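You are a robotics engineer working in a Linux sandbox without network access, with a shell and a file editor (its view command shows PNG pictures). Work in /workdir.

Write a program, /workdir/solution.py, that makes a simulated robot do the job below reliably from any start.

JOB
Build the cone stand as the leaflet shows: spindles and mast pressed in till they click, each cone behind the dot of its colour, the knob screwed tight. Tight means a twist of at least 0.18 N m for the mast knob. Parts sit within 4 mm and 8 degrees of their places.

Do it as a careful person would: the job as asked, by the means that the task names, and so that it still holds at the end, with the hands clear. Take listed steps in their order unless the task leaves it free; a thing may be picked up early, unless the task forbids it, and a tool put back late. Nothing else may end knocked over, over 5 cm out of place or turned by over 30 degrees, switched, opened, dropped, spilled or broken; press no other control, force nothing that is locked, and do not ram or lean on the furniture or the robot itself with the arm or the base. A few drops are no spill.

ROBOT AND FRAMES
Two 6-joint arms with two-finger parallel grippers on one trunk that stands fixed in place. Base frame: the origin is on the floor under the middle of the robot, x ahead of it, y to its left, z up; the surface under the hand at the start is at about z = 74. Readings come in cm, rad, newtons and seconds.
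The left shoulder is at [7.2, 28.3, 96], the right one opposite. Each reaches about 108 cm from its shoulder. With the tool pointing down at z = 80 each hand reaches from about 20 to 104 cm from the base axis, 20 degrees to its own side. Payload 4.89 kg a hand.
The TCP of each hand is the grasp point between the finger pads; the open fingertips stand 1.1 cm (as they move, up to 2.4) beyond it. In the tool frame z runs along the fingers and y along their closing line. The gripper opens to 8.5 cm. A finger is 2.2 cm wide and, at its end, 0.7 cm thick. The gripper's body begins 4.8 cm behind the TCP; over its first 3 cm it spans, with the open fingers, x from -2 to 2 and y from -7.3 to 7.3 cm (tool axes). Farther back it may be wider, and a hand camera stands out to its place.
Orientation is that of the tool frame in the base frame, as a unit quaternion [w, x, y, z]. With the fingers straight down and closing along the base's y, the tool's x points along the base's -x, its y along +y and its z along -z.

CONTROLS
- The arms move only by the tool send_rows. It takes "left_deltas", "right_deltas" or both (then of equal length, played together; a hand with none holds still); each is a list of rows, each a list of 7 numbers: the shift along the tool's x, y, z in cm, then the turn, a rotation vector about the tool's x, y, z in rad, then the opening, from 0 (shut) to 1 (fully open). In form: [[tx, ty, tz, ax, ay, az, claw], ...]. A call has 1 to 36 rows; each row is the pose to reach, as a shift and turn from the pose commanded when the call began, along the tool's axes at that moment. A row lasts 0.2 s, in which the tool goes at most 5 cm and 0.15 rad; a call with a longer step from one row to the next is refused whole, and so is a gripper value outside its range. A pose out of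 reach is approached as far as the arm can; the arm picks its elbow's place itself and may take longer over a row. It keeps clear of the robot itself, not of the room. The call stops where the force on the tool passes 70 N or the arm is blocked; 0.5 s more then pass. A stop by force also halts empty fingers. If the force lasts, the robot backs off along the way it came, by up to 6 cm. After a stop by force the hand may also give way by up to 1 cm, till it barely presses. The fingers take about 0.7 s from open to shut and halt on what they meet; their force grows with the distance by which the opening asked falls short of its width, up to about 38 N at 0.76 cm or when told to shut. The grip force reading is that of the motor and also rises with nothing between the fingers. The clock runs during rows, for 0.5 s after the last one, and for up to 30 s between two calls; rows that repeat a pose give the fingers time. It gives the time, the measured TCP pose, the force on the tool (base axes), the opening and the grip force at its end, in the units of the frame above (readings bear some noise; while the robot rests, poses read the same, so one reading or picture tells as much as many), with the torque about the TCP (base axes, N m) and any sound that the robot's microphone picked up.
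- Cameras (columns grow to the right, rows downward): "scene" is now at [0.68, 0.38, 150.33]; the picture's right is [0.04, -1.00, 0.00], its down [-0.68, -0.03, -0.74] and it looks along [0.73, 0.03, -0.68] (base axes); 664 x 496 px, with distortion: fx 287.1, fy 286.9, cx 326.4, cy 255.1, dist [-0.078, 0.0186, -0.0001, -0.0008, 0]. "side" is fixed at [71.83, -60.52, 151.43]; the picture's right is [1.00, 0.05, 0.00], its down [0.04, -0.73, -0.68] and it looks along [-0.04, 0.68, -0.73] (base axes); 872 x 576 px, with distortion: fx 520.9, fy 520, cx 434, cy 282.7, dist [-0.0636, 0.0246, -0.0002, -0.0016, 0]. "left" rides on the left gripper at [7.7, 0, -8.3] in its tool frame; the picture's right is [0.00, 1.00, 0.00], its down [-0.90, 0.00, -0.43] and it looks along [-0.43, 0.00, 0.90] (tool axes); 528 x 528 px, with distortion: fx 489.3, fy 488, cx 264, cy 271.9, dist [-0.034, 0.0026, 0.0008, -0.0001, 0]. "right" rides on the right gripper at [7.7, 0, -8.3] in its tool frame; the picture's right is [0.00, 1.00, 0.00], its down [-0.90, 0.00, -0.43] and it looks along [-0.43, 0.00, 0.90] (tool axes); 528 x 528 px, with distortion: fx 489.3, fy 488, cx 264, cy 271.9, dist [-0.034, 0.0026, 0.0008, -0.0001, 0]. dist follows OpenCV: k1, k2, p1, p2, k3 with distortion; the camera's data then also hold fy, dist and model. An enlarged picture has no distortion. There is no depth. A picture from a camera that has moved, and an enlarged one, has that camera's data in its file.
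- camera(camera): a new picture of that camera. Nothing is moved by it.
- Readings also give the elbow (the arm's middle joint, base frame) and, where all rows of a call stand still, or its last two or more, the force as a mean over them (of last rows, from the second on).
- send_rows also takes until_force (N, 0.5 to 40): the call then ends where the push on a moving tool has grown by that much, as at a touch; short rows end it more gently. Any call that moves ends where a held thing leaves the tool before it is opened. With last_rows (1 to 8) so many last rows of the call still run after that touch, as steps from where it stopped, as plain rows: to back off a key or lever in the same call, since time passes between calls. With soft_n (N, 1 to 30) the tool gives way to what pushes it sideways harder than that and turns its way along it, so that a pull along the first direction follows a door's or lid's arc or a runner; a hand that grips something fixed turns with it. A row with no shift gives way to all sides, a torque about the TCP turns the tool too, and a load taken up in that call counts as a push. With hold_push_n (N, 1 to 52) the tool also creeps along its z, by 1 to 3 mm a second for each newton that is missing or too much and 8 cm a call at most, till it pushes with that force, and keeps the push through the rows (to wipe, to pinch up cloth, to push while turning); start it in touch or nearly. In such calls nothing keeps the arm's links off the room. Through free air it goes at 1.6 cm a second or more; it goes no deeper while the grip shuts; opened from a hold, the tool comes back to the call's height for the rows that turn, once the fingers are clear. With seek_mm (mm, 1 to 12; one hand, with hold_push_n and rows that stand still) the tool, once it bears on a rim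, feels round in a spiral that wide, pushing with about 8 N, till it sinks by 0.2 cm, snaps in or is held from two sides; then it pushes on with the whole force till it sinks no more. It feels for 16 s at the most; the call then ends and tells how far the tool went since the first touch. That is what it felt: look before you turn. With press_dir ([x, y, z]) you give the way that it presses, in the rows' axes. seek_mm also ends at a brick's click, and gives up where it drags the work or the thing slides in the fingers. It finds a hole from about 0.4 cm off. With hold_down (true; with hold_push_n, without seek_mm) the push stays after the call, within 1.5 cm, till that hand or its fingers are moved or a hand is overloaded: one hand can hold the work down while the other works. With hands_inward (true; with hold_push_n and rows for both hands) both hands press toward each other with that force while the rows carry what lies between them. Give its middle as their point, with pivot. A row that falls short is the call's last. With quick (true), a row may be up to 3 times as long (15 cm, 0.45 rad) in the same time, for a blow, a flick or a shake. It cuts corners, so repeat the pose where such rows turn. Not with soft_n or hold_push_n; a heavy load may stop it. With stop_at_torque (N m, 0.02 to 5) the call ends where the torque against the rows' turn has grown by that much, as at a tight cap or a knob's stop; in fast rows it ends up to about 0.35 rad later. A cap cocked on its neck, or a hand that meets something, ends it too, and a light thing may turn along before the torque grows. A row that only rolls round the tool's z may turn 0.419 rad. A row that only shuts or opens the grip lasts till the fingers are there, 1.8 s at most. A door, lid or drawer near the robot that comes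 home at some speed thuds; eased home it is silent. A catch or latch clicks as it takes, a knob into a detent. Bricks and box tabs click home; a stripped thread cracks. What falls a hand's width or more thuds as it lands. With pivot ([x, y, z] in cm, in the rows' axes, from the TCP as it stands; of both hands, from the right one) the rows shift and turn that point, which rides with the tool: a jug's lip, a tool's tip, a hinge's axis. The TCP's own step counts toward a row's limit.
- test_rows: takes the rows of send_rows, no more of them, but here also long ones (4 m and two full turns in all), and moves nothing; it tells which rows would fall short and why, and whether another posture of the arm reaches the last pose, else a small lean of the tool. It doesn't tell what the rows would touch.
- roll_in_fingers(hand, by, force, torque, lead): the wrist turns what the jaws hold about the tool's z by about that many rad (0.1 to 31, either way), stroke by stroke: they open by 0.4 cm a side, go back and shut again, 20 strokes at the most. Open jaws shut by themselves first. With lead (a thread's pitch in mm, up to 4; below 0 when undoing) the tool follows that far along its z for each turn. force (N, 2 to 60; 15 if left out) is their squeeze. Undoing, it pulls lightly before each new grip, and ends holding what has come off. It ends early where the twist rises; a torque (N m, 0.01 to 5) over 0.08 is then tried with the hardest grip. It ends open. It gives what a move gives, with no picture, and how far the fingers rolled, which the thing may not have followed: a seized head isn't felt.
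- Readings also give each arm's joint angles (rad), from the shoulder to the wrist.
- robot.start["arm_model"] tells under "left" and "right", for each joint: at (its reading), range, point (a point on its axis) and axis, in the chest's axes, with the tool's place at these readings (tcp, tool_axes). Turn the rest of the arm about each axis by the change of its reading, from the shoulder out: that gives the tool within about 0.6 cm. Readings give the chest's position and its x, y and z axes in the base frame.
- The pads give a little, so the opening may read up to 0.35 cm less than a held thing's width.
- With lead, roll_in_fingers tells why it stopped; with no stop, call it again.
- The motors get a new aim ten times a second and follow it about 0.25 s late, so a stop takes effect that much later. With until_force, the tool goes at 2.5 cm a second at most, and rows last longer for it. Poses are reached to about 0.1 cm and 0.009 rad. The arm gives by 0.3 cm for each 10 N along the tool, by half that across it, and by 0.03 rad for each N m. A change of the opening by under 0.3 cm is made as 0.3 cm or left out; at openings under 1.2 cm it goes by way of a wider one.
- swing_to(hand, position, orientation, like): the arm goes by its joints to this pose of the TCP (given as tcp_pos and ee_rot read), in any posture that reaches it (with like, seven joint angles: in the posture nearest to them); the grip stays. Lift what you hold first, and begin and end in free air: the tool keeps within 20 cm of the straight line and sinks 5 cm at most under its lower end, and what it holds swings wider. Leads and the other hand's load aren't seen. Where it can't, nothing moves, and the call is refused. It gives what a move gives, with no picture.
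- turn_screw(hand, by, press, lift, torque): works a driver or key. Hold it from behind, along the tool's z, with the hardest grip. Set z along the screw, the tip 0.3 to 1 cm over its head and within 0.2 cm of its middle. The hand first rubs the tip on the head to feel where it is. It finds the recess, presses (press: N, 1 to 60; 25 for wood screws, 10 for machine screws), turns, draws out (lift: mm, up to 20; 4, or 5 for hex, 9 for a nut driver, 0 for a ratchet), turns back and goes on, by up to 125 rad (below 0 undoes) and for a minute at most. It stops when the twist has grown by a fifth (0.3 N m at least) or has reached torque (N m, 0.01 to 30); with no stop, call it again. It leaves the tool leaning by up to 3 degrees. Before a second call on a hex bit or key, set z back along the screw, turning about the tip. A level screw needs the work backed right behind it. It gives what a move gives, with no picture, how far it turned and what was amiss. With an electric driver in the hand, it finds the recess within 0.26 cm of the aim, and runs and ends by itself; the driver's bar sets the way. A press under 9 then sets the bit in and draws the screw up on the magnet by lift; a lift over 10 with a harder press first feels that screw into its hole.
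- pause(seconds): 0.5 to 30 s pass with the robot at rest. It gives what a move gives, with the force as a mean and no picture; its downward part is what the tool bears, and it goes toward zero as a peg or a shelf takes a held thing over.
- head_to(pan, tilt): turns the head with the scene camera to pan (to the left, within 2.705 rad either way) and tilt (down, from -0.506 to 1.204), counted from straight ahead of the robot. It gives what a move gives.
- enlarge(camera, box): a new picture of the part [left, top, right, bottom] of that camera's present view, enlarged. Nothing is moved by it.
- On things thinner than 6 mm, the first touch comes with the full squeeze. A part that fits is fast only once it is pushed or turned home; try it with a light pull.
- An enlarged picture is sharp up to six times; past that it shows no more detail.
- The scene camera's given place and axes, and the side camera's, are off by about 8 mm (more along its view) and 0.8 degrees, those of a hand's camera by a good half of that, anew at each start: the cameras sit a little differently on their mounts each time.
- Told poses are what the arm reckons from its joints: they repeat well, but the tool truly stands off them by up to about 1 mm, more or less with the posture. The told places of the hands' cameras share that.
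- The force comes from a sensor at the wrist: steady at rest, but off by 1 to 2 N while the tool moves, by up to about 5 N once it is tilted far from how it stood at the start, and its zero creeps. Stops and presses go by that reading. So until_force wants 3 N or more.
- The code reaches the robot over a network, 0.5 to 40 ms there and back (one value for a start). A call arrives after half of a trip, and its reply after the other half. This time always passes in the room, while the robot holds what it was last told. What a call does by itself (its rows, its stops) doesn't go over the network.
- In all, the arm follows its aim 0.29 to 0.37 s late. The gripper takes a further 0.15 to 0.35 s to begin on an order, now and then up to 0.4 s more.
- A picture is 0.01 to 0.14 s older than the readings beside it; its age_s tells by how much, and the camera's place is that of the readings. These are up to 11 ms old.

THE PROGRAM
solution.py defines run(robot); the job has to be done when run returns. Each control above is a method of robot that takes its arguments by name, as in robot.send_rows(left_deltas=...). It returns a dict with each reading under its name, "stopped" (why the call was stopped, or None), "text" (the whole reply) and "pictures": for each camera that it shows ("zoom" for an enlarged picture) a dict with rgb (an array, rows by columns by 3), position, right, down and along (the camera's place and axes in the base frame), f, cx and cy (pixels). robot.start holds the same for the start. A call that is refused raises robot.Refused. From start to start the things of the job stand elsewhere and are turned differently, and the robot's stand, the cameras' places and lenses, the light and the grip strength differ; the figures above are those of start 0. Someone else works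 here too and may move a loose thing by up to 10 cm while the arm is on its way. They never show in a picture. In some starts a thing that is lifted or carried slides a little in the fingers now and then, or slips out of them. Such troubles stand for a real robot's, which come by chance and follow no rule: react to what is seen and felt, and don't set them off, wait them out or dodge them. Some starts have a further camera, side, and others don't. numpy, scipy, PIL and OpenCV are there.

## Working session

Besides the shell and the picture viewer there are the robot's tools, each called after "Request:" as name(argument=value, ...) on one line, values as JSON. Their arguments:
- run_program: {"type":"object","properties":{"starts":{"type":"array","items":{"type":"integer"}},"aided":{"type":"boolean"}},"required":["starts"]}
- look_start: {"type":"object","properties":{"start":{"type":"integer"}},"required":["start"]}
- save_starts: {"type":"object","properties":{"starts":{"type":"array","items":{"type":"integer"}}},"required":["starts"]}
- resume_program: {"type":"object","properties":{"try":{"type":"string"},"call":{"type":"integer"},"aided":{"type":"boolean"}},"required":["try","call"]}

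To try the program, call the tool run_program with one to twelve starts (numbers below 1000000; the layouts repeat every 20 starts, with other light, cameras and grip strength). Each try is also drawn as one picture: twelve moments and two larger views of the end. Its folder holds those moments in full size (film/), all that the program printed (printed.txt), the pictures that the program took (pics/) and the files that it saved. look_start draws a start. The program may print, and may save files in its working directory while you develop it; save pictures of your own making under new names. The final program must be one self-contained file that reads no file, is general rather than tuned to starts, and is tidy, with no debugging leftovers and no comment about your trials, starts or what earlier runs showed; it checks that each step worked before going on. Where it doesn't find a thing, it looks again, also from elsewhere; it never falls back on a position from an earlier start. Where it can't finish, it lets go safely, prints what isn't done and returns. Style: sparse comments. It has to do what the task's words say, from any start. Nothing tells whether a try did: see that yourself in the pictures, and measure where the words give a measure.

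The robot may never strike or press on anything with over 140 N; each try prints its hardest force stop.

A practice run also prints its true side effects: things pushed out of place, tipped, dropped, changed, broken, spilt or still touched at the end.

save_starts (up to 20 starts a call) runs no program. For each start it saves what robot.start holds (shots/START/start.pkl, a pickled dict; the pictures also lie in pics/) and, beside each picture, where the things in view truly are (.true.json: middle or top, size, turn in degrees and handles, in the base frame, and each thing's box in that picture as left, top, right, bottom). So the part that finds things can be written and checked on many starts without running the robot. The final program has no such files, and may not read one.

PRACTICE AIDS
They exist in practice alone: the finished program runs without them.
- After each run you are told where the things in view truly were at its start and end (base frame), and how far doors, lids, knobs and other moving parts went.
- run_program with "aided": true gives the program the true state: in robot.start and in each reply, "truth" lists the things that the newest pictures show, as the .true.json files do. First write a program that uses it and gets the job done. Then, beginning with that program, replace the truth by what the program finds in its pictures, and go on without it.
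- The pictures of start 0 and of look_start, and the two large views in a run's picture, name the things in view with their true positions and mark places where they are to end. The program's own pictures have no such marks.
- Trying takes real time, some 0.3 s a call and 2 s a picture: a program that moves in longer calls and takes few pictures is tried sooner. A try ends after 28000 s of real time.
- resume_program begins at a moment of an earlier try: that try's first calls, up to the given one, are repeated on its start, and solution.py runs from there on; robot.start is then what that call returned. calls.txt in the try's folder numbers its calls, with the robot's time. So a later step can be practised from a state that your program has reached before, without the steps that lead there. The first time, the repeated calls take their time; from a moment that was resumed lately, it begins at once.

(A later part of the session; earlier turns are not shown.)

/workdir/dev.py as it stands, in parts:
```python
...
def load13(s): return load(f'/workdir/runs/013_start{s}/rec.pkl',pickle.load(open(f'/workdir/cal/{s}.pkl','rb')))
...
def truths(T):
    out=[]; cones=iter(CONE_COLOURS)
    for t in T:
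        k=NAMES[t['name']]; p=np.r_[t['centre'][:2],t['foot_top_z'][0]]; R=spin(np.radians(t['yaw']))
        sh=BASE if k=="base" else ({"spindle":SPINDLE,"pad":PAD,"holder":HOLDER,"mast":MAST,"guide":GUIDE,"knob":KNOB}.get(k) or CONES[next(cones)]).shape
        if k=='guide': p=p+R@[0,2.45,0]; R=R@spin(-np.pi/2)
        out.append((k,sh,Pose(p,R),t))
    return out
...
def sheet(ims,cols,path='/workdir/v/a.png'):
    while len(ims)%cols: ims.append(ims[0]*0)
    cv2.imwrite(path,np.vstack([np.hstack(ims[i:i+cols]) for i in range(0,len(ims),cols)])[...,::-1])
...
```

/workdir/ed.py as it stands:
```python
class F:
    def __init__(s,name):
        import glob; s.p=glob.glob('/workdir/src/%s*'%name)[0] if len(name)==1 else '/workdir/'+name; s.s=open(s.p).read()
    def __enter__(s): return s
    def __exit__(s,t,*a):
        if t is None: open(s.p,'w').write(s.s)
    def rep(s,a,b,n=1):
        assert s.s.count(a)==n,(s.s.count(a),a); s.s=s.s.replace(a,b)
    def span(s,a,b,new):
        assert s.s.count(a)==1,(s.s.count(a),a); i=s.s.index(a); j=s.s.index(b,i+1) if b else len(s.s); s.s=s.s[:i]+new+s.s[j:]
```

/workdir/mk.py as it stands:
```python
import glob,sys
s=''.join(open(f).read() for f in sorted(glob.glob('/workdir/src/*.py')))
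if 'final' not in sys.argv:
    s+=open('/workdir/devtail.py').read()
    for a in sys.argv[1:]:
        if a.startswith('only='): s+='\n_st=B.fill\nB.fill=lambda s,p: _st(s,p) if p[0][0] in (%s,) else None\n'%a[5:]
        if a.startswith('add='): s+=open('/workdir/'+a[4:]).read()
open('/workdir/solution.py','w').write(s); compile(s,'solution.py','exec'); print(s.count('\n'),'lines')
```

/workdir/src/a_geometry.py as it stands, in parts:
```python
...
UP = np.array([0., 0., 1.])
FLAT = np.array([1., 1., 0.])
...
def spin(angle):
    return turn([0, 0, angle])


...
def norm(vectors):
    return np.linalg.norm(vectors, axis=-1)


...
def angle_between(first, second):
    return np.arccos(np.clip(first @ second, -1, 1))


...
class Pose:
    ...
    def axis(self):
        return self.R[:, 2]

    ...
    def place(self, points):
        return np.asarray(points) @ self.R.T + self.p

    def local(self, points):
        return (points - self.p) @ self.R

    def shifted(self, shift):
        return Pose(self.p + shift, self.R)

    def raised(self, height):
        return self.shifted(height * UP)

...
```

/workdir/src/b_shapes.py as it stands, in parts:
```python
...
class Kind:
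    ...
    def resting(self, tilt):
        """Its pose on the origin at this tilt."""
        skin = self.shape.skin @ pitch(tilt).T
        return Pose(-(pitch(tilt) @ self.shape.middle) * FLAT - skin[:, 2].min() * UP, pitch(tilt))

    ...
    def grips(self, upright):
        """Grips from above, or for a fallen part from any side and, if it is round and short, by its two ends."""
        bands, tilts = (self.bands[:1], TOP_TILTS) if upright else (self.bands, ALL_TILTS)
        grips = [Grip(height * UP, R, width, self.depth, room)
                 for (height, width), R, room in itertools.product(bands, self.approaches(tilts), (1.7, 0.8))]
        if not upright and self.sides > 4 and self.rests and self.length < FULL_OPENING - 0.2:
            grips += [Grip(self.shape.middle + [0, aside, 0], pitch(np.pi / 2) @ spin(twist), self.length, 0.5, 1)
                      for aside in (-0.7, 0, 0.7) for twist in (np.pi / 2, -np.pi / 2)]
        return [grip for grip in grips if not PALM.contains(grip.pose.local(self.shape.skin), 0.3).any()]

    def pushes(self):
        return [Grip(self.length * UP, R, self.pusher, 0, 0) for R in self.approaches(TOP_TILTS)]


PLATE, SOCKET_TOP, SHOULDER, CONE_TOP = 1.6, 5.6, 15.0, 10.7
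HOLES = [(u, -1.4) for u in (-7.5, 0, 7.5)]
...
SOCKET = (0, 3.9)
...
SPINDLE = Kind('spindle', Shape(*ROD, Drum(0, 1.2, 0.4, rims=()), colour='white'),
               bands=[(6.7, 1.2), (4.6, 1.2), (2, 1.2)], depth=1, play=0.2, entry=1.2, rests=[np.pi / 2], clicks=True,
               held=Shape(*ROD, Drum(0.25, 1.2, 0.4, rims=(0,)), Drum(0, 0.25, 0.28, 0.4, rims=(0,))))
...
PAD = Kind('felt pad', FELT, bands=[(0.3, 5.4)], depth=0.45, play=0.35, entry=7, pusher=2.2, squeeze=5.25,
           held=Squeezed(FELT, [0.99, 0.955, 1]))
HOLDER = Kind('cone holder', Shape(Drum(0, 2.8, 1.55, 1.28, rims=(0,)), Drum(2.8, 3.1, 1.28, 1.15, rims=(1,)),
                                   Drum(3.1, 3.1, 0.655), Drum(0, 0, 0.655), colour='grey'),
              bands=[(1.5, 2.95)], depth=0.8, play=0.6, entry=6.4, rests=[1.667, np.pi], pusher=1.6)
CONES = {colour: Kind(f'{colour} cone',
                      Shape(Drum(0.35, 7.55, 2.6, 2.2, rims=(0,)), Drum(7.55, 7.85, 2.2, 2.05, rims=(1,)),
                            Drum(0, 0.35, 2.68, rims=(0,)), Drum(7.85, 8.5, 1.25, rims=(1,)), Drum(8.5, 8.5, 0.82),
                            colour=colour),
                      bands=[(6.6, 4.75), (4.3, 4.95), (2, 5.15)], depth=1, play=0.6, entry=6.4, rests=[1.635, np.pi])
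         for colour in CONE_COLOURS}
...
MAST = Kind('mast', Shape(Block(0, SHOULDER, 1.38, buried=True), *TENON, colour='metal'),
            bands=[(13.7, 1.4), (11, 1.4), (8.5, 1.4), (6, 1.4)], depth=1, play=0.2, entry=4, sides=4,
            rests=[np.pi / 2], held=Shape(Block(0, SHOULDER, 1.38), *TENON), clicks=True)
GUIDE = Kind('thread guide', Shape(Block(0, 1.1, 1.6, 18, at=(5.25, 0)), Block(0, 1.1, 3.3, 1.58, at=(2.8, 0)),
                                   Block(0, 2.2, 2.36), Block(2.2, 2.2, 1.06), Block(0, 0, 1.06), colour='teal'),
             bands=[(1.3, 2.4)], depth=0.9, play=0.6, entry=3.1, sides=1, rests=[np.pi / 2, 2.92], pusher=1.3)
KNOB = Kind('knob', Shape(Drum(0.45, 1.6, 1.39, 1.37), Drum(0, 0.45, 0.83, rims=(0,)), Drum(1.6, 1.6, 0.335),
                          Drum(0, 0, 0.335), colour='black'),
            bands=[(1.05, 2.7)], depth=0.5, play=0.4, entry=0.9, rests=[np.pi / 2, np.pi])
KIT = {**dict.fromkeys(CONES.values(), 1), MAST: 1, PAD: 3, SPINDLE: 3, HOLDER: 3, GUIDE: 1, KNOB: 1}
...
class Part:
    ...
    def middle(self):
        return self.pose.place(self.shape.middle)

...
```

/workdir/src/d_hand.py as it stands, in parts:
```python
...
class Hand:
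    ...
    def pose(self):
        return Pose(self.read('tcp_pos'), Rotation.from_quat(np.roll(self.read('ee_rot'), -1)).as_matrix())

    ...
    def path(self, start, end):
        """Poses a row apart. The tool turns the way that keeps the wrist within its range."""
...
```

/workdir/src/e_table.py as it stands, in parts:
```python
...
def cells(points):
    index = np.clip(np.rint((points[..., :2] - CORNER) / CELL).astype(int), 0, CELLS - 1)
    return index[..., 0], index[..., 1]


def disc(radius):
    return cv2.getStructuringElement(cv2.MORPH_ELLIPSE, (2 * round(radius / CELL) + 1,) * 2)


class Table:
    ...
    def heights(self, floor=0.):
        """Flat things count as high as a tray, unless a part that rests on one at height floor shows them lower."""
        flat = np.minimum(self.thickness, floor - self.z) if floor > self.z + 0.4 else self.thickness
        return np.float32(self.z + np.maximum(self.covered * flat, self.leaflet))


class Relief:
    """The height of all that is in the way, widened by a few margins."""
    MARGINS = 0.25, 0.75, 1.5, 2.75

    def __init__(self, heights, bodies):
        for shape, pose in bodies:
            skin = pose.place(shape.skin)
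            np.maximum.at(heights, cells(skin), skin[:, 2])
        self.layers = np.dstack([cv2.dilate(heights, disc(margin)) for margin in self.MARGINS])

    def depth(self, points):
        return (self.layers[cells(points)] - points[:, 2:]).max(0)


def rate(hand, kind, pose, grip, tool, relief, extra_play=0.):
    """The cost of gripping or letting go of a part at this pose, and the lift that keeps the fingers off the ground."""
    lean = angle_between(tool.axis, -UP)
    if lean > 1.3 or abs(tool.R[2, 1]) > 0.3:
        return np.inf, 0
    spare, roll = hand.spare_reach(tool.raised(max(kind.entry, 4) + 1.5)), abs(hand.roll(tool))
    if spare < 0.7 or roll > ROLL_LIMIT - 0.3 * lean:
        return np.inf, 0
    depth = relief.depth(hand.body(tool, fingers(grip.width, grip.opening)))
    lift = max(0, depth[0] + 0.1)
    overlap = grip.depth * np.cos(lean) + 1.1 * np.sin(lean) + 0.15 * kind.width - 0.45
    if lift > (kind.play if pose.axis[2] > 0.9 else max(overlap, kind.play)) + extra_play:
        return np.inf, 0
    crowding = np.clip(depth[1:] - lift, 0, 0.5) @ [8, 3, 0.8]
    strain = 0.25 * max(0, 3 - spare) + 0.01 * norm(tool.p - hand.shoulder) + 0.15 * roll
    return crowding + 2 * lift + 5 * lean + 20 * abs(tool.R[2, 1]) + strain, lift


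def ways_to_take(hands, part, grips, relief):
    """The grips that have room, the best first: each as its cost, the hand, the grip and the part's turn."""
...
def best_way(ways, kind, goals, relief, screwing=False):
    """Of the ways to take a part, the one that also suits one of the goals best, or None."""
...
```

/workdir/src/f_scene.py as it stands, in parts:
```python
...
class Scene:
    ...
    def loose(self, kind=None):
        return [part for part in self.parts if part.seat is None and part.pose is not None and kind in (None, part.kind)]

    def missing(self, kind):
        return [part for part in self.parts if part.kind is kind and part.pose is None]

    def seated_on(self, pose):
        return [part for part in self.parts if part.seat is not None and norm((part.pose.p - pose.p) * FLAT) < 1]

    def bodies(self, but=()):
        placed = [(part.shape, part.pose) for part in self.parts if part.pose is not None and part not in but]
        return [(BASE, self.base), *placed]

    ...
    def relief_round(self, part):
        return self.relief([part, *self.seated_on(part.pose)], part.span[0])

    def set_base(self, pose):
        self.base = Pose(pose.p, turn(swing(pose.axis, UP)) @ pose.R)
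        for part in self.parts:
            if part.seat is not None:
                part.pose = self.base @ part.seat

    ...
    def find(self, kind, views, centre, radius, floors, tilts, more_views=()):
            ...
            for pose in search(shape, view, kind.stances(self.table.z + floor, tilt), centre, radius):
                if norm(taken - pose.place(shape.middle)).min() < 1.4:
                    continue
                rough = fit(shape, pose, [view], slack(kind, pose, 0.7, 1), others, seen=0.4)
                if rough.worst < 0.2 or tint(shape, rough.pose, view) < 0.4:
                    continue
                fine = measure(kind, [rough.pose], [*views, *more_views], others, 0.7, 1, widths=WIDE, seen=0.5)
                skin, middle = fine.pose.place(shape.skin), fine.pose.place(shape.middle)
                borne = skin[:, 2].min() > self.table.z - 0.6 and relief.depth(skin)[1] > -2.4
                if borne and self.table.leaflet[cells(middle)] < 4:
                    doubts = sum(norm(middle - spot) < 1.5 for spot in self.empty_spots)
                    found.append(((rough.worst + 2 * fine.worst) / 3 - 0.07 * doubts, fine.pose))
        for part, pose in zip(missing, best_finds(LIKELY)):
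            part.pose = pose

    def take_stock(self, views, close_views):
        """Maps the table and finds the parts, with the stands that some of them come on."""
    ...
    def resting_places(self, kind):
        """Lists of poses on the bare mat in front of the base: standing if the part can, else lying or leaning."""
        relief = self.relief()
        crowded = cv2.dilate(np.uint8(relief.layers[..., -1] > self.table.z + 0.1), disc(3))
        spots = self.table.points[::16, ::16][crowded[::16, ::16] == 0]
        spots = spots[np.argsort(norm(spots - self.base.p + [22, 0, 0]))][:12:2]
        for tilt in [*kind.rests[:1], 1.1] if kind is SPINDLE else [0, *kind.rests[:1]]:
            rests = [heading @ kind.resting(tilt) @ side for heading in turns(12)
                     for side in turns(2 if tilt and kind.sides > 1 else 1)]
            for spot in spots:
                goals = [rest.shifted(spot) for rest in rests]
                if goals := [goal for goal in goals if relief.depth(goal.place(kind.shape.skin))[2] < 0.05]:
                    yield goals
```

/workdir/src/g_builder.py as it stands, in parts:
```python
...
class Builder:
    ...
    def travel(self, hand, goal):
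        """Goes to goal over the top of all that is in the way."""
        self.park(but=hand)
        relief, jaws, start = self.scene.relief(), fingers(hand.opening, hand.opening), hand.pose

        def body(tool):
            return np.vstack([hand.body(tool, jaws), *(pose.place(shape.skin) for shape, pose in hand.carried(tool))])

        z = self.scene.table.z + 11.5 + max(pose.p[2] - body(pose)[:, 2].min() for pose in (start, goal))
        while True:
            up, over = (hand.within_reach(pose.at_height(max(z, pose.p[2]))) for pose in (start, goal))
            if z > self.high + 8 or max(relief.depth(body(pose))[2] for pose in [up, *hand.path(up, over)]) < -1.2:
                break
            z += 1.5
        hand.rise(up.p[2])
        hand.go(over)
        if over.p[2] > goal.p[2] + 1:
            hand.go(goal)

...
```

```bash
        part, hand.load, twist = hand.load, None, 0
        centre = (hand.pose @ hand.hold).p * FLAT + (goal @ hand.grip.pose).raised(0.15).p * UP
        part.lose(goal.p)
        while twist < TIGHT:
            if to_go < -45:
                raise Trouble('the knob does not tighten')
            self.regrip(hand, centre + max(to_go, 0) / (2 * np.pi) * THREAD_PITCH * UP)
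            turned = min(hand.roll(hand.pose) + ROLL_LIMIT, to_go - 4)
            if turned > 1.5:
                hand.roll_by(turned, hold_push_n=KNOB_PUSH)
            else:
                turned, twist = self.tighten(hand)
            to_go -= max(turned, 2 * (twist < TIGHT))
        hand.set_opening(hand.grip.opening)
        hand.rise(hand.pose.p[2] + 6)

    def put_in(self, part, seat, ways):
        """Takes the part and fits it. Tells whether there was a way to."""
        scene, kind, screwing = self.scene, part.kind, part.kind is KNOB
        seats = [seat @ turned for turned in kind.alike]
        off = (scene.base @ seat).local(part.pose.p)
        in_place = part.upright and norm(off * FLAT) < 0.5 and not kind.clicks
        if in_place and not screwing:
            self.finish(part, seat)
            return True
        goals = [scene.base @ turned for turned in seats]
        way = best_way(ways, kind, goals, scene.relief([part, *scene.seated_on(goals[0])]), screwing)
        if way is None:
            return False
        hand, goal = way[0], part.pose
        self.take(part, *way)
        for attempt in () if in_place else range(5):
            seat = seats[self.carry(hand, [scene.base @ turned for turned in seats], kind.entry + 2, screwing)]
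            view = hand.look()
            self.check_hold(hand, view)
            try:
                goal = scene.track_base(view, hand.carried(view.tool)) @ seat
            except BaseMoved:
                self.refind_base(hand)
                continue
            if self.insert(hand, goal, attempt):
                break
            if attempt == 4:
                raise Trouble(f'the {kind.name} does not go in')
        if screwing:
            self.screw(hand, goal, 0 if in_place else 2 * np.pi * THREAD_TURNS - 5)
            sound = 'pop' not in hand.sounds[-1:]
        else:
            sound = hand.clicked or not kind.clicks
            self.let_go(hand)
        self.finish(part, seat, hand if sound else None)
        return True

    def advance(self, places):
        """Does one thing toward filling these places: finds a part, fits one, or makes one easier to take."""
        scene = self.scene
        missing = sorted((part for kind, _ in places for part in scene.missing(kind)), key=lambda part: part.hunts)
        if missing and missing[0].hunts == 0:
            return self.hunt(missing[0])
        blocked = []
        for kind, seat in places:
            for part in sorted(scene.loose(kind), key=lambda part: norm(part.middle - scene.base.place(seat.p))):
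                if part not in blocked:
                    ways = self.ways_to_take(part)
                    direct = ways if part.upright or kind.clicks else []
                    if self.put_in(part, seat, direct) or self.move_aside(part, ways):
                        return
                    blocked.append(part)
        if blocked:
            return self.make_room(blocked[0])
        if missing[0].hunts > 1:
            raise GiveUp(f'the {missing[0].kind.name} was not found')
        self.hunt(missing[0])

    def fill(self, places):
        for _ in range(16 + 4 * len(places)):
            places = [(kind, seat) for kind, seat in places
                      if all(part.kind is not kind for part in self.scene.seated_on(self.scene.base @ seat))]
            if not places:
                return
            try:
                self.advance(places)
            except GiveUp:
                raise
            except Trouble as trouble:
                self.recover()
                if isinstance(trouble, BaseMoved):
                    self.refind_base()
        raise GiveUp(f'the {places[0][0].name} would not go into its place')

    def dot_colours(self, views):
        dots = self.scene.base.place(BASE_MARKS[3:6])
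        votes = {colour: sum(sample(view.mask(colour), view.project(dots)) for view in views) for colour in CONE_COLOURS}
        return max(itertools.permutations(CONE_COLOURS), key=lambda order: sum(votes[c][k] for k, c in enumerate(order)))

    def build(self):
        cones = [CONES[colour] for colour in self.dot_colours(self.survey())]
        for kinds, z in ([SPINDLE] * 3, 0.4), ([PAD] * 3, PLATE), ([HOLDER] * 3, PLATE + 0.6), (cones, PLATE + 0.6):
            self.fill([(kind, Pose((*hole, z))) for kind, hole in zip(kinds, HOLES)])
        for kind, z in (MAST, 0), (GUIDE, SHOULDER), (KNOB, SHOULDER + GUIDE.length):
            self.fill([(kind, Pose((*SOCKET, PLATE + z), spin(-np.pi / 2)))])


def run(robot):
    builder = Builder(robot)
    try:
        builder.build()
    except Trouble as trouble:
        left = ', '.join(part.kind.name for part in builder.scene.parts if part.seat is None)
        print(f'Not finished: {trouble}. Not in place: {left}.')
        builder.recover()
    with contextlib.suppress(Trouble):
        builder.park()
''')
with F('g') as f:
    f.span('''        hand, goal = way[0], part.pose
''','''        if screwing:
            self.screw''','''        hand, goal = way[0], scene.base @ seat
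        self.take(part, *way)
        if not in_place:
            seat, goal = self.bring_in(hand, seats)
''')
    f.rep('''    def put_in(self, part, seat, ways):
''','''    def bring_in(self, hand, seats):
        """Carries the held part to the handiest of these like seats and inserts it. Gives that seat and its pose."""
        scene, kind = self.scene, hand.load.kind
        for attempt in range(5):
            seat = seats[self.carry(hand, [scene.base @ seat for seat in seats], kind.entry + 2, kind is KNOB)]
            view = hand.look()
            self.check_hold(hand, view)
            try:
                goal = scene.track_base(view, hand.carried(view.tool)) @ seat
            except BaseMoved:
                self.refind_base(hand)
                continue
            if self.insert(hand, goal, attempt):
                return seat, goal
        raise Trouble(f'the {kind.name} does not go in')

    def put_in(self, part, seat, ways):
''')
with F('devtail.py') as f:
    f.span('''B = Builder
''','''_run = run''','''B, S = Builder, Scene
NAMES = {'cone holder': 'cone holder', 'mast': 'square mast', 'knob': 'mast knob'}
def truth_near(name, point):
    T = next((e[2].get('truth') for e in REC[::-1] if e[0] == 'camera'), None) or []
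    T = [t for t in T if t['name'] == ('embroidery cone' if name.endswith(' cone') else NAMES.get(name, name))]
    if not T: return ''
    t = min(T, key=lambda t: norm(t['centre'] - point))
    return 'ERR%s tilt%s yaw%s' % (point - t['centre'], t['tilt'], t['yaw'])
def held_log(s, r, h, v):
    m = ms(18)
    return 'hold %s tight%.2f sunk%.2f any%.2f %s' % (pp(h.hold), m[0], m[1:6].max(), m[6:].max(), truth_near(h.load.kind.name, (v.tool @ h.hold).place(h.load.shape.middle)))
def gp(g): return 'z%.1f tilt%.2f w%.1f/%.1f' % (g.point[2], angle_between(g.pose.axis, -UP), g.width, g.opening)
_wrap(S, 'find', lambda s, r, kind, *a: (kind.name, [pp(p.pose) for p in s.parts if p.kind is kind and p.seat is None]))
_wrap(S, 'find_base', lambda s, r, *a: (r, pp(s.base)))
_wrap(B, 'calibrate', lambda s, r, h: (h.side, len(r), h.mount.p - MOUNT.p, pp(s.scene.base)))
_wrap(S, 'track_base', lambda s, r, *a: '%s m%s w%s' % (pp(r), ms(1), ws(1)))
_wrap(S, 'examine', lambda s, r, p, v: '%s %s m%s w%s tint%.2f %s' % (p.kind.name, pp(p.pose), ms(2), ws(2), tint(p.shape, p.pose, v[0]), truth_near(p.kind.name, p.middle)))
_wrap(B, 'ways_to_take', lambda s, r, p: (p.kind.name, len(r), r and round(r[0][0], 1)))
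_take = B.take
def take(s, p, h, g, t): log('plan', p.kind.name, h.side, gp(g), pp(p.pose @ t @ g.pose)); return _take(s, p, h, g, t)
B.take = take
_wrap(B, 'take', lambda s, r, p, h, *a: 'hold %s w%.2f' % (pp(h.hold), h.width))
_wrap(B, 'check_hold', held_log)
_wrap(B, 'insert', lambda s, r, h, goal, n: '%s try%d left%.2f %s' % (r, n, (h.pose @ h.hold).p[2] - goal.p[2], h.sounds))
_wrap(B, 'sits', lambda s, r, h, p, seat: '%s m%s w%s off%s' % (r, ms(1), ws(1), FITS[-1][3].pose.place(p.shape.middle) - FITS[-1][1].place(p.shape.middle)))
_wrap(B, 'finish', lambda s, r, p, *a: '==== DONE ' + p.kind.name)
for n in 'tighten', 'move_aside': _wrap(B, n, lambda s, r, *a: r)
_wrap(Hand, 'is_fast', lambda s, r: r)
for n in 'screw', 'hunt', 'recover', 'survey', 'push_home', 'make_room', 'refind_base', 'set_down': _wrap(B, n, lambda *a: 'ok')
_wrap(B, 'advance')
''')
with F('mk.py') as f:
    f.rep('''_st=B.step\\nB.step=lambda s,k,seat: _st(s,k,seat) if k in (%s,) else None''','''_st=B.fill\\nB.fill=lambda s,p: _st(s,p) if p[0][0] in (%s,) else None''')
with F('dev.py') as f:
    f.rep("if k=='guide': p=p+R@[0,2.45,0]","if k=='guide': p=p+R@[0,2.45,0]; R=R@spin(-np.pi/2)")
    f.rep("b=Builder(r); b.find=lambda *a,**k:None; cache","b=Builder(r); b.scene.take_stock=lambda *a,**k:None; cache")
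    f.rep("b.survey(); del b.find","b.survey()")
    f.rep("m['base']=b.base.p,b.base.R","m['base']=b.scene.base.p,b.scene.base.R")
    f.rep("    b.set_base(Pose(*m['base']))","    b.scene.set_base(Pose(*m['base']))")
    f.rep("b.table=Table(sv,b.base)","b.scene.table=Table(sv,b.scene.base)")
EOF
cat t_plan.py t_find.py; python3 mk.py; python3 -m pyflakes solution.py 2>&1 | head
```

```text
from dev import *
class Rb: pass
for s in map(int,sys.argv[1:]):
    start,H,V=load13(s); T=truths(start['truth']); Rb.start=start; b=Builder(Rb); t=time.time()
    views=[v for v in V if v.tag=='survey']; close=[v for v in V if v.tag=='cal']; c=np.array([70.,0,0])
    ok=b.find_base(views[::-1],c,60); t1=time.time()-t; e=norm(b.base.p-T[0][2].p); b.set_base(T[0][2]); b.table=Table(V,b.base); out=[]
    for kind in KIT:
        t=time.time(); b.find(kind,(views[::-1] if kind in (PAD,SPINDLE,HOLDER) else views)+(close[:1] if kind is MAST else []),c,60,close)
        out.append('%s %s %.0fs'%(kind.name[:6],' '.join('-' if p.pose is None else '%.1f'%min(norm((p.middle-tt['centre'])[:2]) for _,sh,po,tt in T if sh is kind.shape) for p in b.parts if p.kind is kind),time.time()-t))
    print(s,ok,'%.1f %.0fs'%(e,t1),b.dot_colours(close)[0],' | '.join(out))
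    for p in b.parts:
        if p.pose is None: p.pose=[po for _,sh,po,tt in T if sh is p.shape][0]
    steps=[]; out=[]; t=time.time()
    for kinds,z in ([SPINDLE]*3,.4),([PAD]*3,PLATE),([HOLDER]*3,2.2),(list(CONES.values()),2.2): steps+=[(k,Pose((*h,z))) for k,h in zip(kinds,HOLES)]
    steps+=[(k,Pose((*SOCKET,PLATE+z))) for k,z in ((MAST,0),(GUIDE,15),(KNOB,17.2))]
    for kind,seat in steps:
        part=min((p for p in b.parts if p.kind is kind and p.seat is None),key=lambda p:norm(p.middle-b.base.place(seat.p)))
        pl=b.plan(part,[b.base@seat@a for a in kind.alike],TILTS,kind is KNOB) if part.pose.axis[2]>.8 else None
        tag=''
        if pl is None:
            tag='*'
            for spot in b.free_spots():
                if pl:=b.plan(part,[Pose(spot)@a for a in turns(12)],TILTS if part.pose.axis[2]>.8 else STEEP_TILTS): break
        if pl:
            tool=part.pose@pl[2]@pl[1]; cst,lift=rate(pl[0],tool,kind,b.relief([part],part.span[0]))
            out.append('%s%s%s y%.0f t%.2f c%.1f%s'%(kind.name[:2],tag,pl[0].side[0].upper(),np.degrees(np.arctan2(-tool.R[0,1],tool.R[1,1])),angle_between(pl[1].axis,-UP),cst,' l%.1f'%lift if lift else ''))
        else: out.append(kind.name+' NONE')
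        part.seat=seat; b.set_base(b.base)
    print('   ',' | '.join(out),'%.0fs'%(time.time()-t),flush=True)
from dev import *
class Rb: pass
for s in sys.argv[1:]:
    if s.isdigit():
        start,H,V=load13(int(s)); T=truths(start['truth']); Rb.start=start; b=Builder(Rb)
        views=[v for v in V if v.tag=='survey']; close=[v for v in V if v.tag=='cal']; b.set_base(T[0][2]); b.table=Table(V,b.base)
    else: b,V,T=runviews(s); views,close=b.views,b.close
    out=[]
    for kind in KIT:
        if kind is MAST and s.isdigit(): b.parts[3].pose=[po for _,sh,po,tt in T if sh is kind.shape][0]; continue
        t=time.time(); b.find(kind,views[::-1] if kind in (PAD,SPINDLE,HOLDER) else views,TABLE_MIDDLE,60,close)
        out.append('%s %s %.0fs'%(kind.name[:6],' '.join('-' if p.pose is None else '%.1f'%min(norm((p.middle-tt['centre'])[:2]) for _,sh,po,tt in T if sh is kind.shape) for p in b.parts if p.kind is kind),time.time()-t))
    print(s[-8:],' | '.join(out),flush=True)
1614 lines
python3.13: No module named pyflakes
```

```bash
cd /workdir && nproc && cat > t_plan.py <<'EOF'
from dev import *
class Rb: pass
def scene13(s, find=False):
    start,H,V=load13(s); T=truths(start['truth']); Rb.start=start; b=Builder(Rb); sc=b.scene; sc.set_base(T[0][2])
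    views=[v for v in V if v.tag=='survey']; close=[v for v in V if v.tag=='cal']
    def fake(kind,*a):
        for p,po in zip([p for p in sc.parts if p.kind is kind],[(po,tt) for _,sh,po,tt in T if sh is kind.shape]):
            po,tt=po; p.pose=po if tt['tilt']<20 else Pose(np.r_[tt['centre'][:2],74])@kind.resting(kind.rests[0])
    if not find: sc.find=fake
    sc.take_stock(views,close)
    if find: print(s,' | '.join('%s %s'%(kind.name[:6],' '.join('-' if p.pose is None else '%.1f'%min(norm((p.middle-tt['centre'])[:2]) for _,sh,po,tt in T if sh is kind.shape) for p in sc.parts if p.kind is kind)) for kind in KIT),len(sc.stands))
    for kind in KIT:
        if sc.missing(kind): fake(kind)
    return b,sc,T
STEPS=[]
for kinds,z in ([SPINDLE]*3,.4),([PAD]*3,PLATE),([HOLDER]*3,2.2),(list(CONES.values()),2.2): STEPS+=[(k,Pose((*h,z))) for k,h in zip(kinds,HOLES)]
STEPS+=[(k,Pose((*SOCKET,PLATE+z),spin(-np.pi/2))) for k,z in ((MAST,0),(GUIDE,15),(KNOB,17.2))]
def plan(b,part,seat):
    sc=b.scene; kind=part.kind; ways=b.ways_to_take(part); goals=[sc.base@seat@a for a in kind.alike]
    way=best_way(ways if part.upright or kind.clicks else [],kind,goals,sc.relief([part,*sc.seated_on(goals[0])]),kind is KNOB)
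    if way: return 'direct',way
    relief=sc.relief([part])
    for goals in sc.resting_places(kind) if ways else ():
        if way:=best_way(ways,kind,goals,relief): return ('stand' if goals[0].axis[2]>.9 else 'lay'),way
    return ('noway' if ways else 'blocked'),None
if __name__=='__main__':
  for s in map(int,sys.argv[1:]):
    t=time.time(); b,sc,T=scene13(s,True); out=['%.0fs'%(time.time()-t)]; t=time.time()
    for kind,seat in STEPS:
        part=min(sc.loose(kind),key=lambda p:norm(p.middle-sc.base.place(seat.p))); tag,pl=plan(b,part,seat)
        if pl:
            h,g,tu=pl; tool=part.pose@tu@g.pose; cst,lift=rate(h,kind,part.pose,g,tool,sc.relief_round(part))
            out.append('%s%s%s y%.0f t%.2f%s c%.1f%s'%(kind.name[:2],'' if tag=='direct' else '*'+tag,h.side[0].upper(),np.degrees(np.arctan2(-tool.R[0,1],tool.R[1,1])),angle_between(g.pose.axis,-UP),'N'*int(g.opening-g.width<1.5),cst,' l%.1f'%lift if lift else ''))
        else: out.append(kind.name+' '+tag)
        part.seat=seat; sc.set_base(sc.base)
        if not ways_to_take(b.hands,part,kind.pushes(),sc.relief_round(part)): out.append('NOPUSH')
    print('   ',' | '.join(out),'%.0fs'%(time.time()-t),flush=True)
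EOF
(timeout 550 python3 t_plan.py 0 5 > /tmp/p1.txt 2>&1 &  timeout 550 python3 t_plan.py 11 16 > /tmp/p2.txt 2>&1; wait); cat /tmp/p1.txt /tmp/p2.txt
```

```text
2
0 red co 0.1 | yellow 0.2 | blue c 0.1 | mast 0.2 | felt p 0.1 0.1 0.1 | spindl 0.0 0.0 0.1 | cone h 0.0 0.1 0.0 | thread 0.2 | knob 0.1 4
    9s | spL y15 t0.00 c0.8 | spL y15 t0.00 c0.7 | spL y-0 t0.00 c0.9 | feL y-30 t0.00 c1.7 | feL y0 t0.00N c1.3 | feL y0 t0.00 c1.4 | coL y0 t0.30 c2.6 | coL y-0 t0.00 c0.8 | coL y0 t0.00 c1.0 | reL y-30 t0.15 c1.7 | yeR y-30 t0.00 c1.4 | blR y15 t0.00 c0.7 | maR y-0 t0.15 c1.6 | thR y92 t0.15 c1.8 | knL y-30 t0.00 c1.2 5s
5 red co 0.1 | yellow 0.1 | blue c 0.1 | mast 0.3 | felt p 0.1 0.1 0.1 | spindl 0.1 0.2 0.1 | cone h 0.1 0.2 0.1 | thread 0.0 | knob 0.1 4
    11s | spL y0 t0.00 c0.8 | spL y-0 t0.00 c0.7 | spL y0 t0.15 c1.6 | feL y-30 t0.00 c1.7 | feR y30 t0.00N c1.4 | feR y30 t0.15 c3.2 | coR y0 t0.00 c1.6 | coL y-15 t0.00 c0.8 | coL y-30 t0.30 c2.9 | reR y0 t0.00 c0.8 | yeR y-30 t0.00 c1.3 | blR y0 t0.00 c0.7 | maR y5 t0.00 c0.9 | thR y92 t0.00 c1.0 | knR y-15 t0.00 c0.7 5s
11 red co 0.1 | yellow 0.2 | blue c 0.0 | mast 0.3 | felt p 0.1 0.1 0.1 | spindl 0.1 0.1 0.1 | cone h 0.1 0.1 0.1 | thread 0.1 | knob 0.1 4
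    11s | spL y-0 t0.00 c0.7 | spL y-0 t0.00 c0.8 | spL y0 t0.00 c0.9 | feL y0 t0.00 c1.3 | feL y0 t0.00N c1.7 | feL y0 t0.00 c1.5 | coL y0 t0.00 c0.8 | co*standL y-3 t1.10 c4.2 l0.2 | coL y75 t0.00 c1.3 | reR y15 t0.00 c0.8 | yeR y-30 t0.00 c1.4 | blR y15 t0.00 c0.7 | maR y-5 t0.00 c0.9 | thR y88 t0.00 c1.0 | knR y0 t0.00 c0.7 5s
16 red co 0.1 | yellow 0.2 | blue c 0.1 | mast 0.2 | felt p 0.1 0.1 0.1 | spindl 0.0 0.1 0.1 | cone h 0.1 0.1 0.1 | thread 0.1 | knob 0.1 4
    19s | spL y-0 t0.00 c0.6 | spL y0 t0.00 c0.7 | spL y0 t0.00 c0.5 | feL y-45 t0.00 c1.6 | feL y-15 t0.00N c1.3 | feL y-15 t0.00 c1.1 | coL y-0 t0.00 c0.6 | co*layL y-24 t1.73 c1.6 | co*standL y66 t0.63 c6.6 l0.2 | reR y15 t0.00 c0.6 | yeR y-30 t0.00 c1.2 | blR y15 t0.00 c0.5 | maR y2 t0.00 c0.7 | thR y89 t0.00 c0.8 | knR y0 t0.00 c0.5 5s
```

```bash
cd /workdir && python3 - <<'EOF'
from ed import F
with F('b') as f: f.rep('(1.7, 0.8))]','(1.7, 0.9))]')
with F('e') as f: f.rep('+ 2 * (grip.opening - grip.width < 1.5)','+ 3.5 * (grip.opening - grip.width < 1.5)')
EOF
cat > t_drop.py <<'EOF'
from t_plan import *
import collections
rng=np.random.default_rng(int(sys.argv[1])); C=collections.defaultdict(collections.Counter); bad=[]
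for s in map(int,sys.argv[2:]):
    b,sc,T=scene13(s)
    for kind,seat in STEPS:
        part=min(sc.loose(kind),key=lambda p:norm(p.middle-sc.base.place(seat.p))); home=part.middle; to=sc.base.place(seat.p)
        H=sc.table.heights()
        for sh,po in sc.bodies([part])+sc.stands:
            sk=po.place(sh.skin); np.maximum.at(H,cells(sk),sk[:,2])
        H=cv2.morphologyEx(H,cv2.MORPH_CLOSE,disc(.25))
        def rest(pose):
            h=H[cells(pose.place(kind.shape.skin))]; return h.min() if np.ptp(h)<.05 and h.min()<75.8 else None
        for n in range(2 if kind not in (MAST,GUIDE,KNOB) else 4):
            for _ in range(2000):
                xy=home+(to-home)*rng.random()+rng.normal(size=3)*6; tilt=rng.choice([0] if kind is PAD else [kind.rests[0]] if kind in (SPINDLE,MAST) else [0,0,kind.rests[1]] if kind is GUIDE else [0,kind.rests[0],kind.rests[0],kind.rests[0]]+[kind.rests[1]]*(kind in (KNOB,HOLDER)))
                pose=Pose(xy*FLAT,spin(rng.random()*6.28))@kind.resting(tilt)
                if (z:=rest(pose)) is not None: break
            else: continue
            wall=n%2 and 1<tilt<2 and kind is not MAST
            if wall:
                d=pose.R[:,1]*rng.choice([-.1,.1])
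                for _ in range(100):
                    if rest(pose.shifted(d))!=z: break
                    pose=pose.shifted(d)
            part.pose=pose.raised(z); t=time.time(); tag,pl=plan(b,part,seat); C[kind.name.split()[-1]+('W' if wall else '')][tag]+=1
            if pl is None:
                room=''
                for o in sorted(sc.loose(),key=lambda o:norm((o.middle-part.middle)*FLAT))[1:4]:
                    old,o.pose=o.pose,None
                    if b.ways_to_take(part): room=room or o.kind.name
                    o.pose=old
                print(s,kind.name,tag,'wall' if wall else '','tilt%.1f'%tilt,'mid',part.middle.round(1),'base',sc.base.local(part.middle).round(1),'freed by:',room,flush=True)
            if time.time()-t>10: print('slow',kind.name,tag,round(time.time()-t))
        part.seat=seat; sc.set_base(sc.base)
for k,c in C.items(): print(k,dict(c))
EOF
(timeout 570 python3 t_drop.py 1 0 5 9 > /tmp/p1.txt 2>&1 &  timeout 570 python3 t_drop.py 2 11 16 3 > /tmp/p2.txt 2>&1; wait); cat /tmp/p1.txt /tmp/p2.txt
```

```text
0 spindle blocked  tilt1.6 mid [72.5 12.1 74.6] base [-4.8 -7.4  0.6] freed by: 
0 cone holder blocked wall tilt1.7 mid [80.4  2.2 77. ] base [3.2 2.4 3. ] freed by: 
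0 thread guide blocked  tilt0.0 mid [ 71.4 -18.9  75.9] base [25.7 -2.   1.9] freed by: knob
5 spindle blocked  tilt1.6 mid [71.5 -3.8 74.6] base [-8.5 -7.9  0.6] freed by: 
5 spindle blocked  tilt1.6 mid [ 68.9 -20.   74.6] base [ 7.9 -7.   0.6] freed by: 
5 spindle blocked wall tilt1.6 mid [95.9 -4.2 74.6] base [-13.2  16.1   0.6] freed by: 
5 felt pad blocked  tilt0.0 mid [93.7 -8.2 74.3] base [-8.9 14.7  0.3] freed by: 
9 thread guide blocked  tilt2.9 mid [ 63.9 -26.1  75.6] base [30.3 -3.3  1.6] freed by: knob
9 thread guide blocked  tilt0.0 mid [ 73.5 -27.5  75.9] base [30.7  6.5  1.9] freed by: 
9 thread guide blocked  tilt0.0 mid [ 62.4 -25.7  75.9] base [30.1 -4.8  1.9] freed by: knob
9 knob blocked wall tilt1.6 mid [72.1 -2.5 77. ] base [5.9 2.4 3. ] freed by: 
spindle {'direct': 4, 'blocked': 3, 'lay': 2}
spindleW {'lay': 3, 'direct': 5, 'blocked': 1}
pad {'direct': 17, 'blocked': 1}
holder {'lay': 4, 'stand': 3, 'direct': 3}
holderW {'lay': 3, 'stand': 4, 'blocked': 1}
cone {'stand': 7, 'direct': 6}
coneW {'stand': 4, 'lay': 1}
mast {'direct': 9, 'lay': 3}
guide {'direct': 5, 'blocked': 4, 'stand': 1, 'lay': 2}
knob {'lay': 3, 'stand': 4}
knobW {'stand': 3, 'blocked': 1, 'lay': 1}
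16 thread guide noway  tilt2.9 mid [ 65.5 -22.5  75.6] base [22.6 -3.5  1.6] freed by: knob
16 thread guide blocked  tilt0.0 mid [ 56.1 -25.   75.9] base [ 23.6 -13.2   1.9] freed by: knob
3 spindle blocked wall tilt1.6 mid [89.7  3.4 74.6] base [-5.8 18.1  0.6] freed by: 
3 thread guide noway  tilt2.9 mid [86.1 -3.8 74.8] base [ 0.8 13.5  0.8] freed by: knob
3 thread guide blocked  tilt0.0 mid [ 83.3 -33.9  75.9] base [30.2  6.6  1.9] freed by: 
spindle {'direct': 7, 'lay': 2}
spindleW {'lay': 4, 'direct': 4, 'blocked': 1}
pad {'direct': 18}
holder {'stand': 3, 'lay': 6, 'direct': 4}
holderW {'stand': 3, 'lay': 2}
cone {'lay': 2, 'direct': 9, 'stand': 2}
coneW {'stand': 5}
mast {'direct': 8, 'stand': 3, 'lay': 1}
guide {'direct': 7, 'lay': 1, 'noway': 2, 'blocked': 2}
knob {'lay': 7, 'stand': 2}
knobW {'stand': 3}
```

```bash
cd /workdir && cat > t_blk.py <<'EOF'
from t_plan import *
ims=[]
for s in 0,5,16:
    b,sc,T=scene13(s)
    H=sc.table.heights()
    for sh,po in sc.bodies()+sc.stands:
        sk=po.place(sh.skin); np.maximum.at(H,cells(sk),sk[:,2])
    im=cv2.applyColorMap(np.uint8(np.clip((H-74)*50,0,255)),cv2.COLORMAP_VIRIDIS)[100:350,120:560][::-1,::-1,::-1]
    ims.append(cv2.resize(im,None,fx=1.5,fy=1.5,interpolation=cv2.INTER_NEAREST))
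    part=sc.loose(SPINDLE)[0]
    for v in 6.62,6.8,7,7.4,7.8,8.2:
        out=[]
        for u,a in (-5,0),(3,0),(0,.1):
            part.pose=sc.base@Pose([u,-v-4.1*a,0],spin(a))@SPINDLE.resting(np.pi/2); w=b.ways_to_take(part); out.append((len(w),w and round(w[0][2].width,1)))
        print(s,v,out)
sheet(ims,2)
EOF
python3 t_blk.py
```

```text
0 6.62 [(0, []), (0, []), (0, [])]
0 6.8 [(0, []), (0, []), (0, [])]
0 7 [(3, np.float64(8.2)), (3, np.float64(8.2)), (3, np.float64(8.2))]
0 7.4 [(7, np.float64(8.2)), (7, np.float64(8.2)), (5, np.float64(8.2))]
0 7.8 [(9, np.float64(8.2)), (9, np.float64(8.2)), (8, np.float64(8.2))]
0 8.2 [(9, np.float64(8.2)), (9, np.float64(8.2)), (17, np.float64(8.2))]
5 6.62 [(0, []), (0, []), (0, [])]
5 6.8 [(0, []), (0, []), (0, [])]
5 7 [(3, np.float64(8.2)), (4, np.float64(8.2)), (4, np.float64(8.2))]
5 7.4 [(5, np.float64(8.2)), (6, np.float64(8.2)), (6, np.float64(8.2))]
5 7.8 [(8, np.float64(8.2)), (10, np.float64(8.2)), (10, np.float64(8.2))]
5 8.2 [(9, np.float64(8.2)), (10, np.float64(8.2)), (18, np.float64(8.2))]
16 6.62 [(0, []), (0, []), (0, [])]
16 6.8 [(0, []), (0, []), (0, [])]
16 7 [(4, np.float64(8.2)), (3, np.float64(8.2)), (3, np.float64(8.2))]
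16 7.4 [(8, np.float64(8.2)), (7, np.float64(8.2)), (7, np.float64(8.2))]
16 7.8 [(11, np.float64(8.2)), (9, np.float64(8.2)), (9, np.float64(8.2))]
16 8.2 [(11, np.float64(8.2)), (9, np.float64(8.2)), (17, np.float64(8.2))]
```

View /workdir/v/a.png

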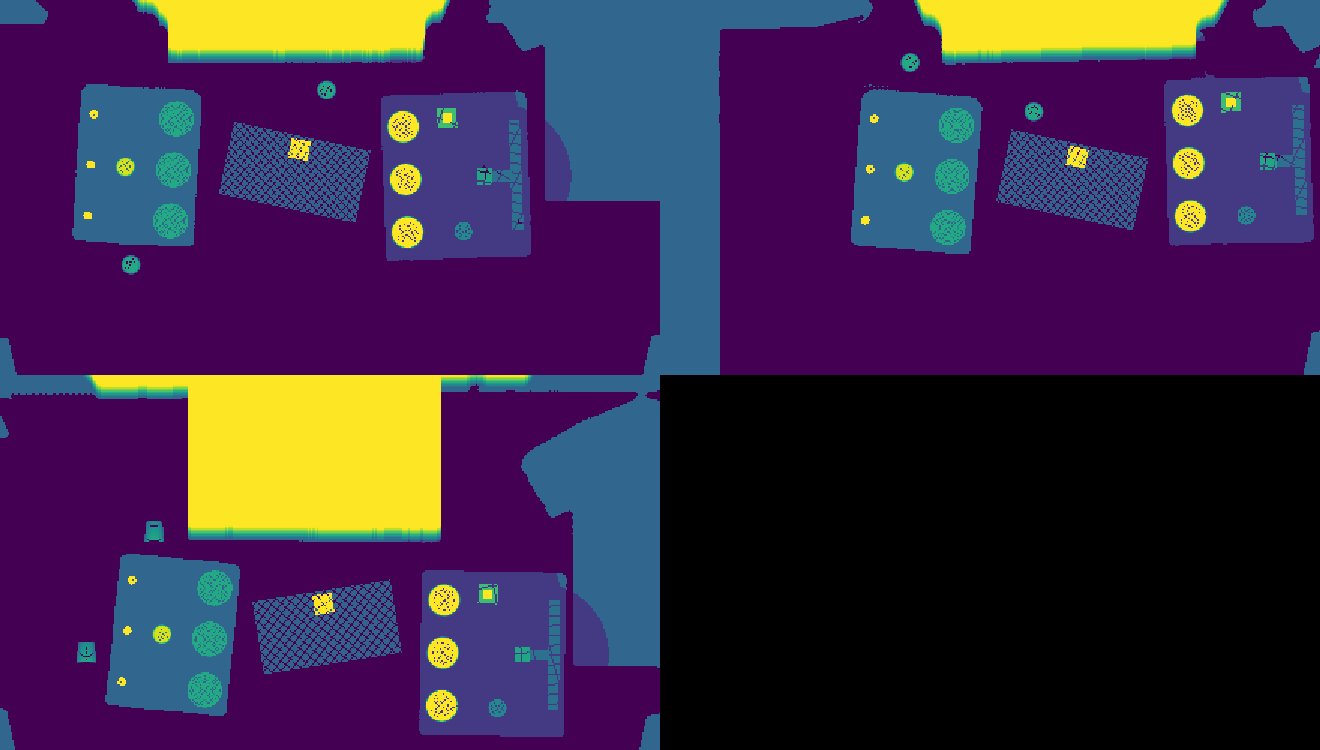

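```bash
cd /workdir && python3 - <<'EOF'
from ed import F
with F('b') as f: f.rep('for aside in (-0.7, 0, 0.7)','for aside in (-0.9, -0.5, 0, 0.5, 0.9)')
with F('e') as f:
    f.rep('MARGINS = 0.25, 0.75, 1.5, 2.75','MARGINS = 0, 0.25, 0.75, 1.5, 2.75')
    f.rep('''        return (self.layers[cells(points)] - points[:, 2:]).max(0)
''','''        return (self.layers[cells(points)] - points[:, 2:]).max(0)

    def clearance(self, points, margin):
        return -self.depth(points)[self.MARGINS.index(margin)]
''')
    f.rep('@ [8, 3, 0.8]','@ [16, 8, 3, 0.8]')
with F('f') as f:
    f.rep('relief.depth(skin)[1] > -2.4','relief.clearance(skin, 0.75) < 2.4')
    f.rep('relief.depth(goal.place(kind.shape.skin))[2] < 0.05','relief.clearance(goal.place(kind.shape.skin), 1.5) > -0.05')
with F('g') as f:
    f.rep('max(relief.depth(body(pose))[2] for pose in [up, *hand.path(up, over)]) < -1.2','all(relief.clearance(body(pose), 1.5) > 1.2 for pose in [up, *hand.path(up, over)])')
EOF
python3 t_blk.py | head -6; python3 t_plan.py 0; python3 mk.py
```

```text
0 6.62 [(3, np.float64(8.2)), (3, np.float64(8.2)), (3, np.float64(8.2))]
0 6.8 [(3, np.float64(8.2)), (3, np.float64(8.2)), (3, np.float64(8.2))]
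0 7 [(6, np.float64(8.2)), (6, np.float64(8.2)), (6, np.float64(8.2))]
0 7.4 [(13, np.float64(8.2)), (13, np.float64(8.2)), (11, np.float64(8.2))]
0 7.8 [(13, np.float64(8.2)), (13, np.float64(8.2)), (15, np.float64(8.2))]
0 8.2 [(23, np.float64(8.2)), (19, np.float64(8.2)), (56, np.float64(8.2))]
0 red co 0.1 | yellow 0.2 | blue c 0.1 | mast 0.2 | felt p 0.1 0.1 0.1 | spindl 0.0 0.0 0.1 | cone h 0.0 0.1 0.0 | thread 0.2 | knob 0.1 4
    8s | spL y15 t0.00 c0.8 | spL y15 t0.00 c0.7 | spL y-0 t0.00 c0.9 | feL y-30 t0.00 c1.7 | feL y0 t0.00N c1.3 | feL y0 t0.00 c1.4 | coL y0 t0.30 c2.6 | coL y-0 t0.00 c0.8 | coL y0 t0.00 c1.0 | reL y-30 t0.15 c1.7 | yeR y-30 t0.00 c1.4 | blR y15 t0.00 c0.7 | maR y-0 t0.15 c1.6 | thR y92 t0.15 c1.8 | knL y-30 t0.00 c1.2 5s
1617 lines
```

Request:
run_program(starts=[11,16], aided=true)

```text
start 11: the program ran to its end; ended at 368 s after 192 calls; force stops 0; side effects: none; picture: runs/018_start11/film.png
truly, at the start (base frame, cm): cone stand base middle [75.8, 1.6, 76.8], turned -88.0 degrees; felt pad middle [72.5, 21.7, 76.8], turned -90.0 degrees; cone holder middle [64.4, 28.8, 75.3], turned -91.0 degrees; felt pad middle [81.0, 21.7, 76.8], turned -90.0 degrees; cone holder middle [81.0, 29.7, 77.2], turned -90.0 degrees; felt pad middle [89.5, 21.8, 76.8], turned -90.0 degrees; cone holder middle [79.1, 41.7, 75.5], turned -75.0 degrees; embroidery cone middle [77.8, -17.7, 79.0], turned -92.0 degrees; embroidery cone middle [86.6, -18.1, 79.0], turned -92.0 degrees; embroidery cone middle [69.0, -17.3, 79.0], turned -92.0 degrees; thread guide middle [77.1, -33.4, 75.9], turned -2.0 degrees; spindle middle [72.5, 35.5, 78.6], turned -90.0 degrees; spindle middle [81.0, 35.5, 78.6], turned -90.0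 degrees; spindle middle [89.5, 35.6, 78.6], turned -90.0 degrees; square mast middle [87.5, -25.4, 83.8], turned -92.0 degrees; mast knob middle [68.4, -26.6, 75.6], turned -92.0 degrees
truly, at the end (base frame, cm): cone stand base middle [75.8, 1.6, 76.8], turned -88.0 degrees; felt pad middle [74.2, 9.1, 75.9], turned -148.0 degrees; cone holder middle [64.4, 28.8, 75.3], turned -91.0 degrees; felt pad middle [74.4, 1.6, 75.9], turned -118.0 degrees; cone holder middle [74.1, 9.0, 77.7], turned -148.0 degrees; felt pad middle [74.6, -5.9, 75.9], turned -164.0 degrees; cone holder middle [74.3, 1.6, 77.7], turned -177.0 degrees; embroidery cone middle [77.8, -17.7, 79.0], turned -92.0 degrees; embroidery cone middle [86.6, -18.1, 79.0], turned -92.0 degrees; embroidery cone middle [69.0, -17.3, 79.0], turned -92.0 degrees; thread guide middle [77.1, -33.4, 75.9], turned -2.0 degrees; spindle middle [74.1, 9.1, 78.5], turned -103.0 degrees; spindle middle [74.4, 1.6, 78.5], turned -118.0 degrees; spindle middle [74.6, -5.9, 78.5], turned -118.0 degrees; square mast middle [87.5, -25.4, 83.8], turned -92.0 degrees; mast knob middle [68.4, -26.6, 75.6], turned -92.0 degrees
358 make_room the cone holder cannot be gripped where it lies
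Not finished: the cone holder cannot be gripped where it lies. Not in place: red cone, yellow cone, blue cone, mast, cone holder, thread guide, knob.

start 16: the program ran to its end; ended at 796 s after 426 calls; force stops 0; side effects: none; picture: runs/018_start16/film.png
truly, at the start (base frame, cm): cone stand base middle [65.4, 0.4, 76.8], turned -81.0 degrees; felt pad middle [54.9, 20.8, 76.8], turned -96.0 degrees; cone holder middle [81.3, 29.2, 75.3], turned -116.0 degrees; felt pad middle [63.4, 20.0, 76.8], turned -96.0 degrees; cone holder middle [64.2, 27.9, 77.2], turned -96.0 degrees; felt pad middle [71.9, 19.1, 76.8], turned -96.0 degrees; cone holder middle [61.2, 40.5, 75.3], turned 154.0 degrees; embroidery cone middle [61.1, -18.9, 79.0], turned -91.0 degrees; embroidery cone middle [69.9, -19.1, 79.0], turned -91.0 degrees; embroidery cone middle [52.3, -18.7, 79.0], turned -91.0 degrees; thread guide middle [60.8, -34.6, 75.9], turned -1.0 degrees; spindle middle [56.3, 34.6, 78.6], turned -96.0 degrees; spindle middle [64.8, 33.7, 78.6], turned -96.0 degrees; spindle middle [73.2, 32.9, 78.6], turned -96.0 degrees; square mast middle [70.9, -26.4, 83.8], turned -91.0 degrees; mast knob middle [51.9, -28.0, 75.6], turned -91.0 degrees
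truly, at the end (base frame, cm): cone stand base middle [65.4, 0.3, 76.8], turned -81.0 degrees; felt pad middle [65.1, -7.3, 75.9], turned -140.0 degrees; cone holder middle [64.0, 0.1, 77.7], turned -119.0 degrees; felt pad middle [62.8, 7.5, 75.9], turned -161.0 degrees; cone holder middle [62.8, 7.5, 77.7], turned -154.0 degrees; felt pad middle [64.0, 0.1, 75.9], turned -40.0 degrees; cone holder middle [65.2, -7.3, 77.7], turned 76.0 degrees; embroidery cone middle [62.8, 7.5, 80.4], turned -52.0 degrees; embroidery cone middle [64.0, 0.2, 80.4], turned 8.0 degrees; embroidery cone middle [65.2, -7.3, 80.4], turned -37.0 degrees; thread guide middle [66.8, 0.6, 91.7], turned -82.0 degrees; spindle middle [65.2, -7.3, 78.5], turned -131.0 degrees; spindle middle [62.8, 7.5, 78.5], turned -117.0 degrees; spindle middle [64.0, 0.1, 78.5], turned -118.0 degrees; square mast middle [69.1, 1.0, 84.7], turned -81.0 degrees; mast knob middle [69.1, 1.0, 93.6], turned 59.0 degrees
204 advance the left hand was stopped: stopped in row 3 (left hand): the held thing left the tool; the commanded pose is now the measured one
204 check_hold the felt pad is no longer held
```

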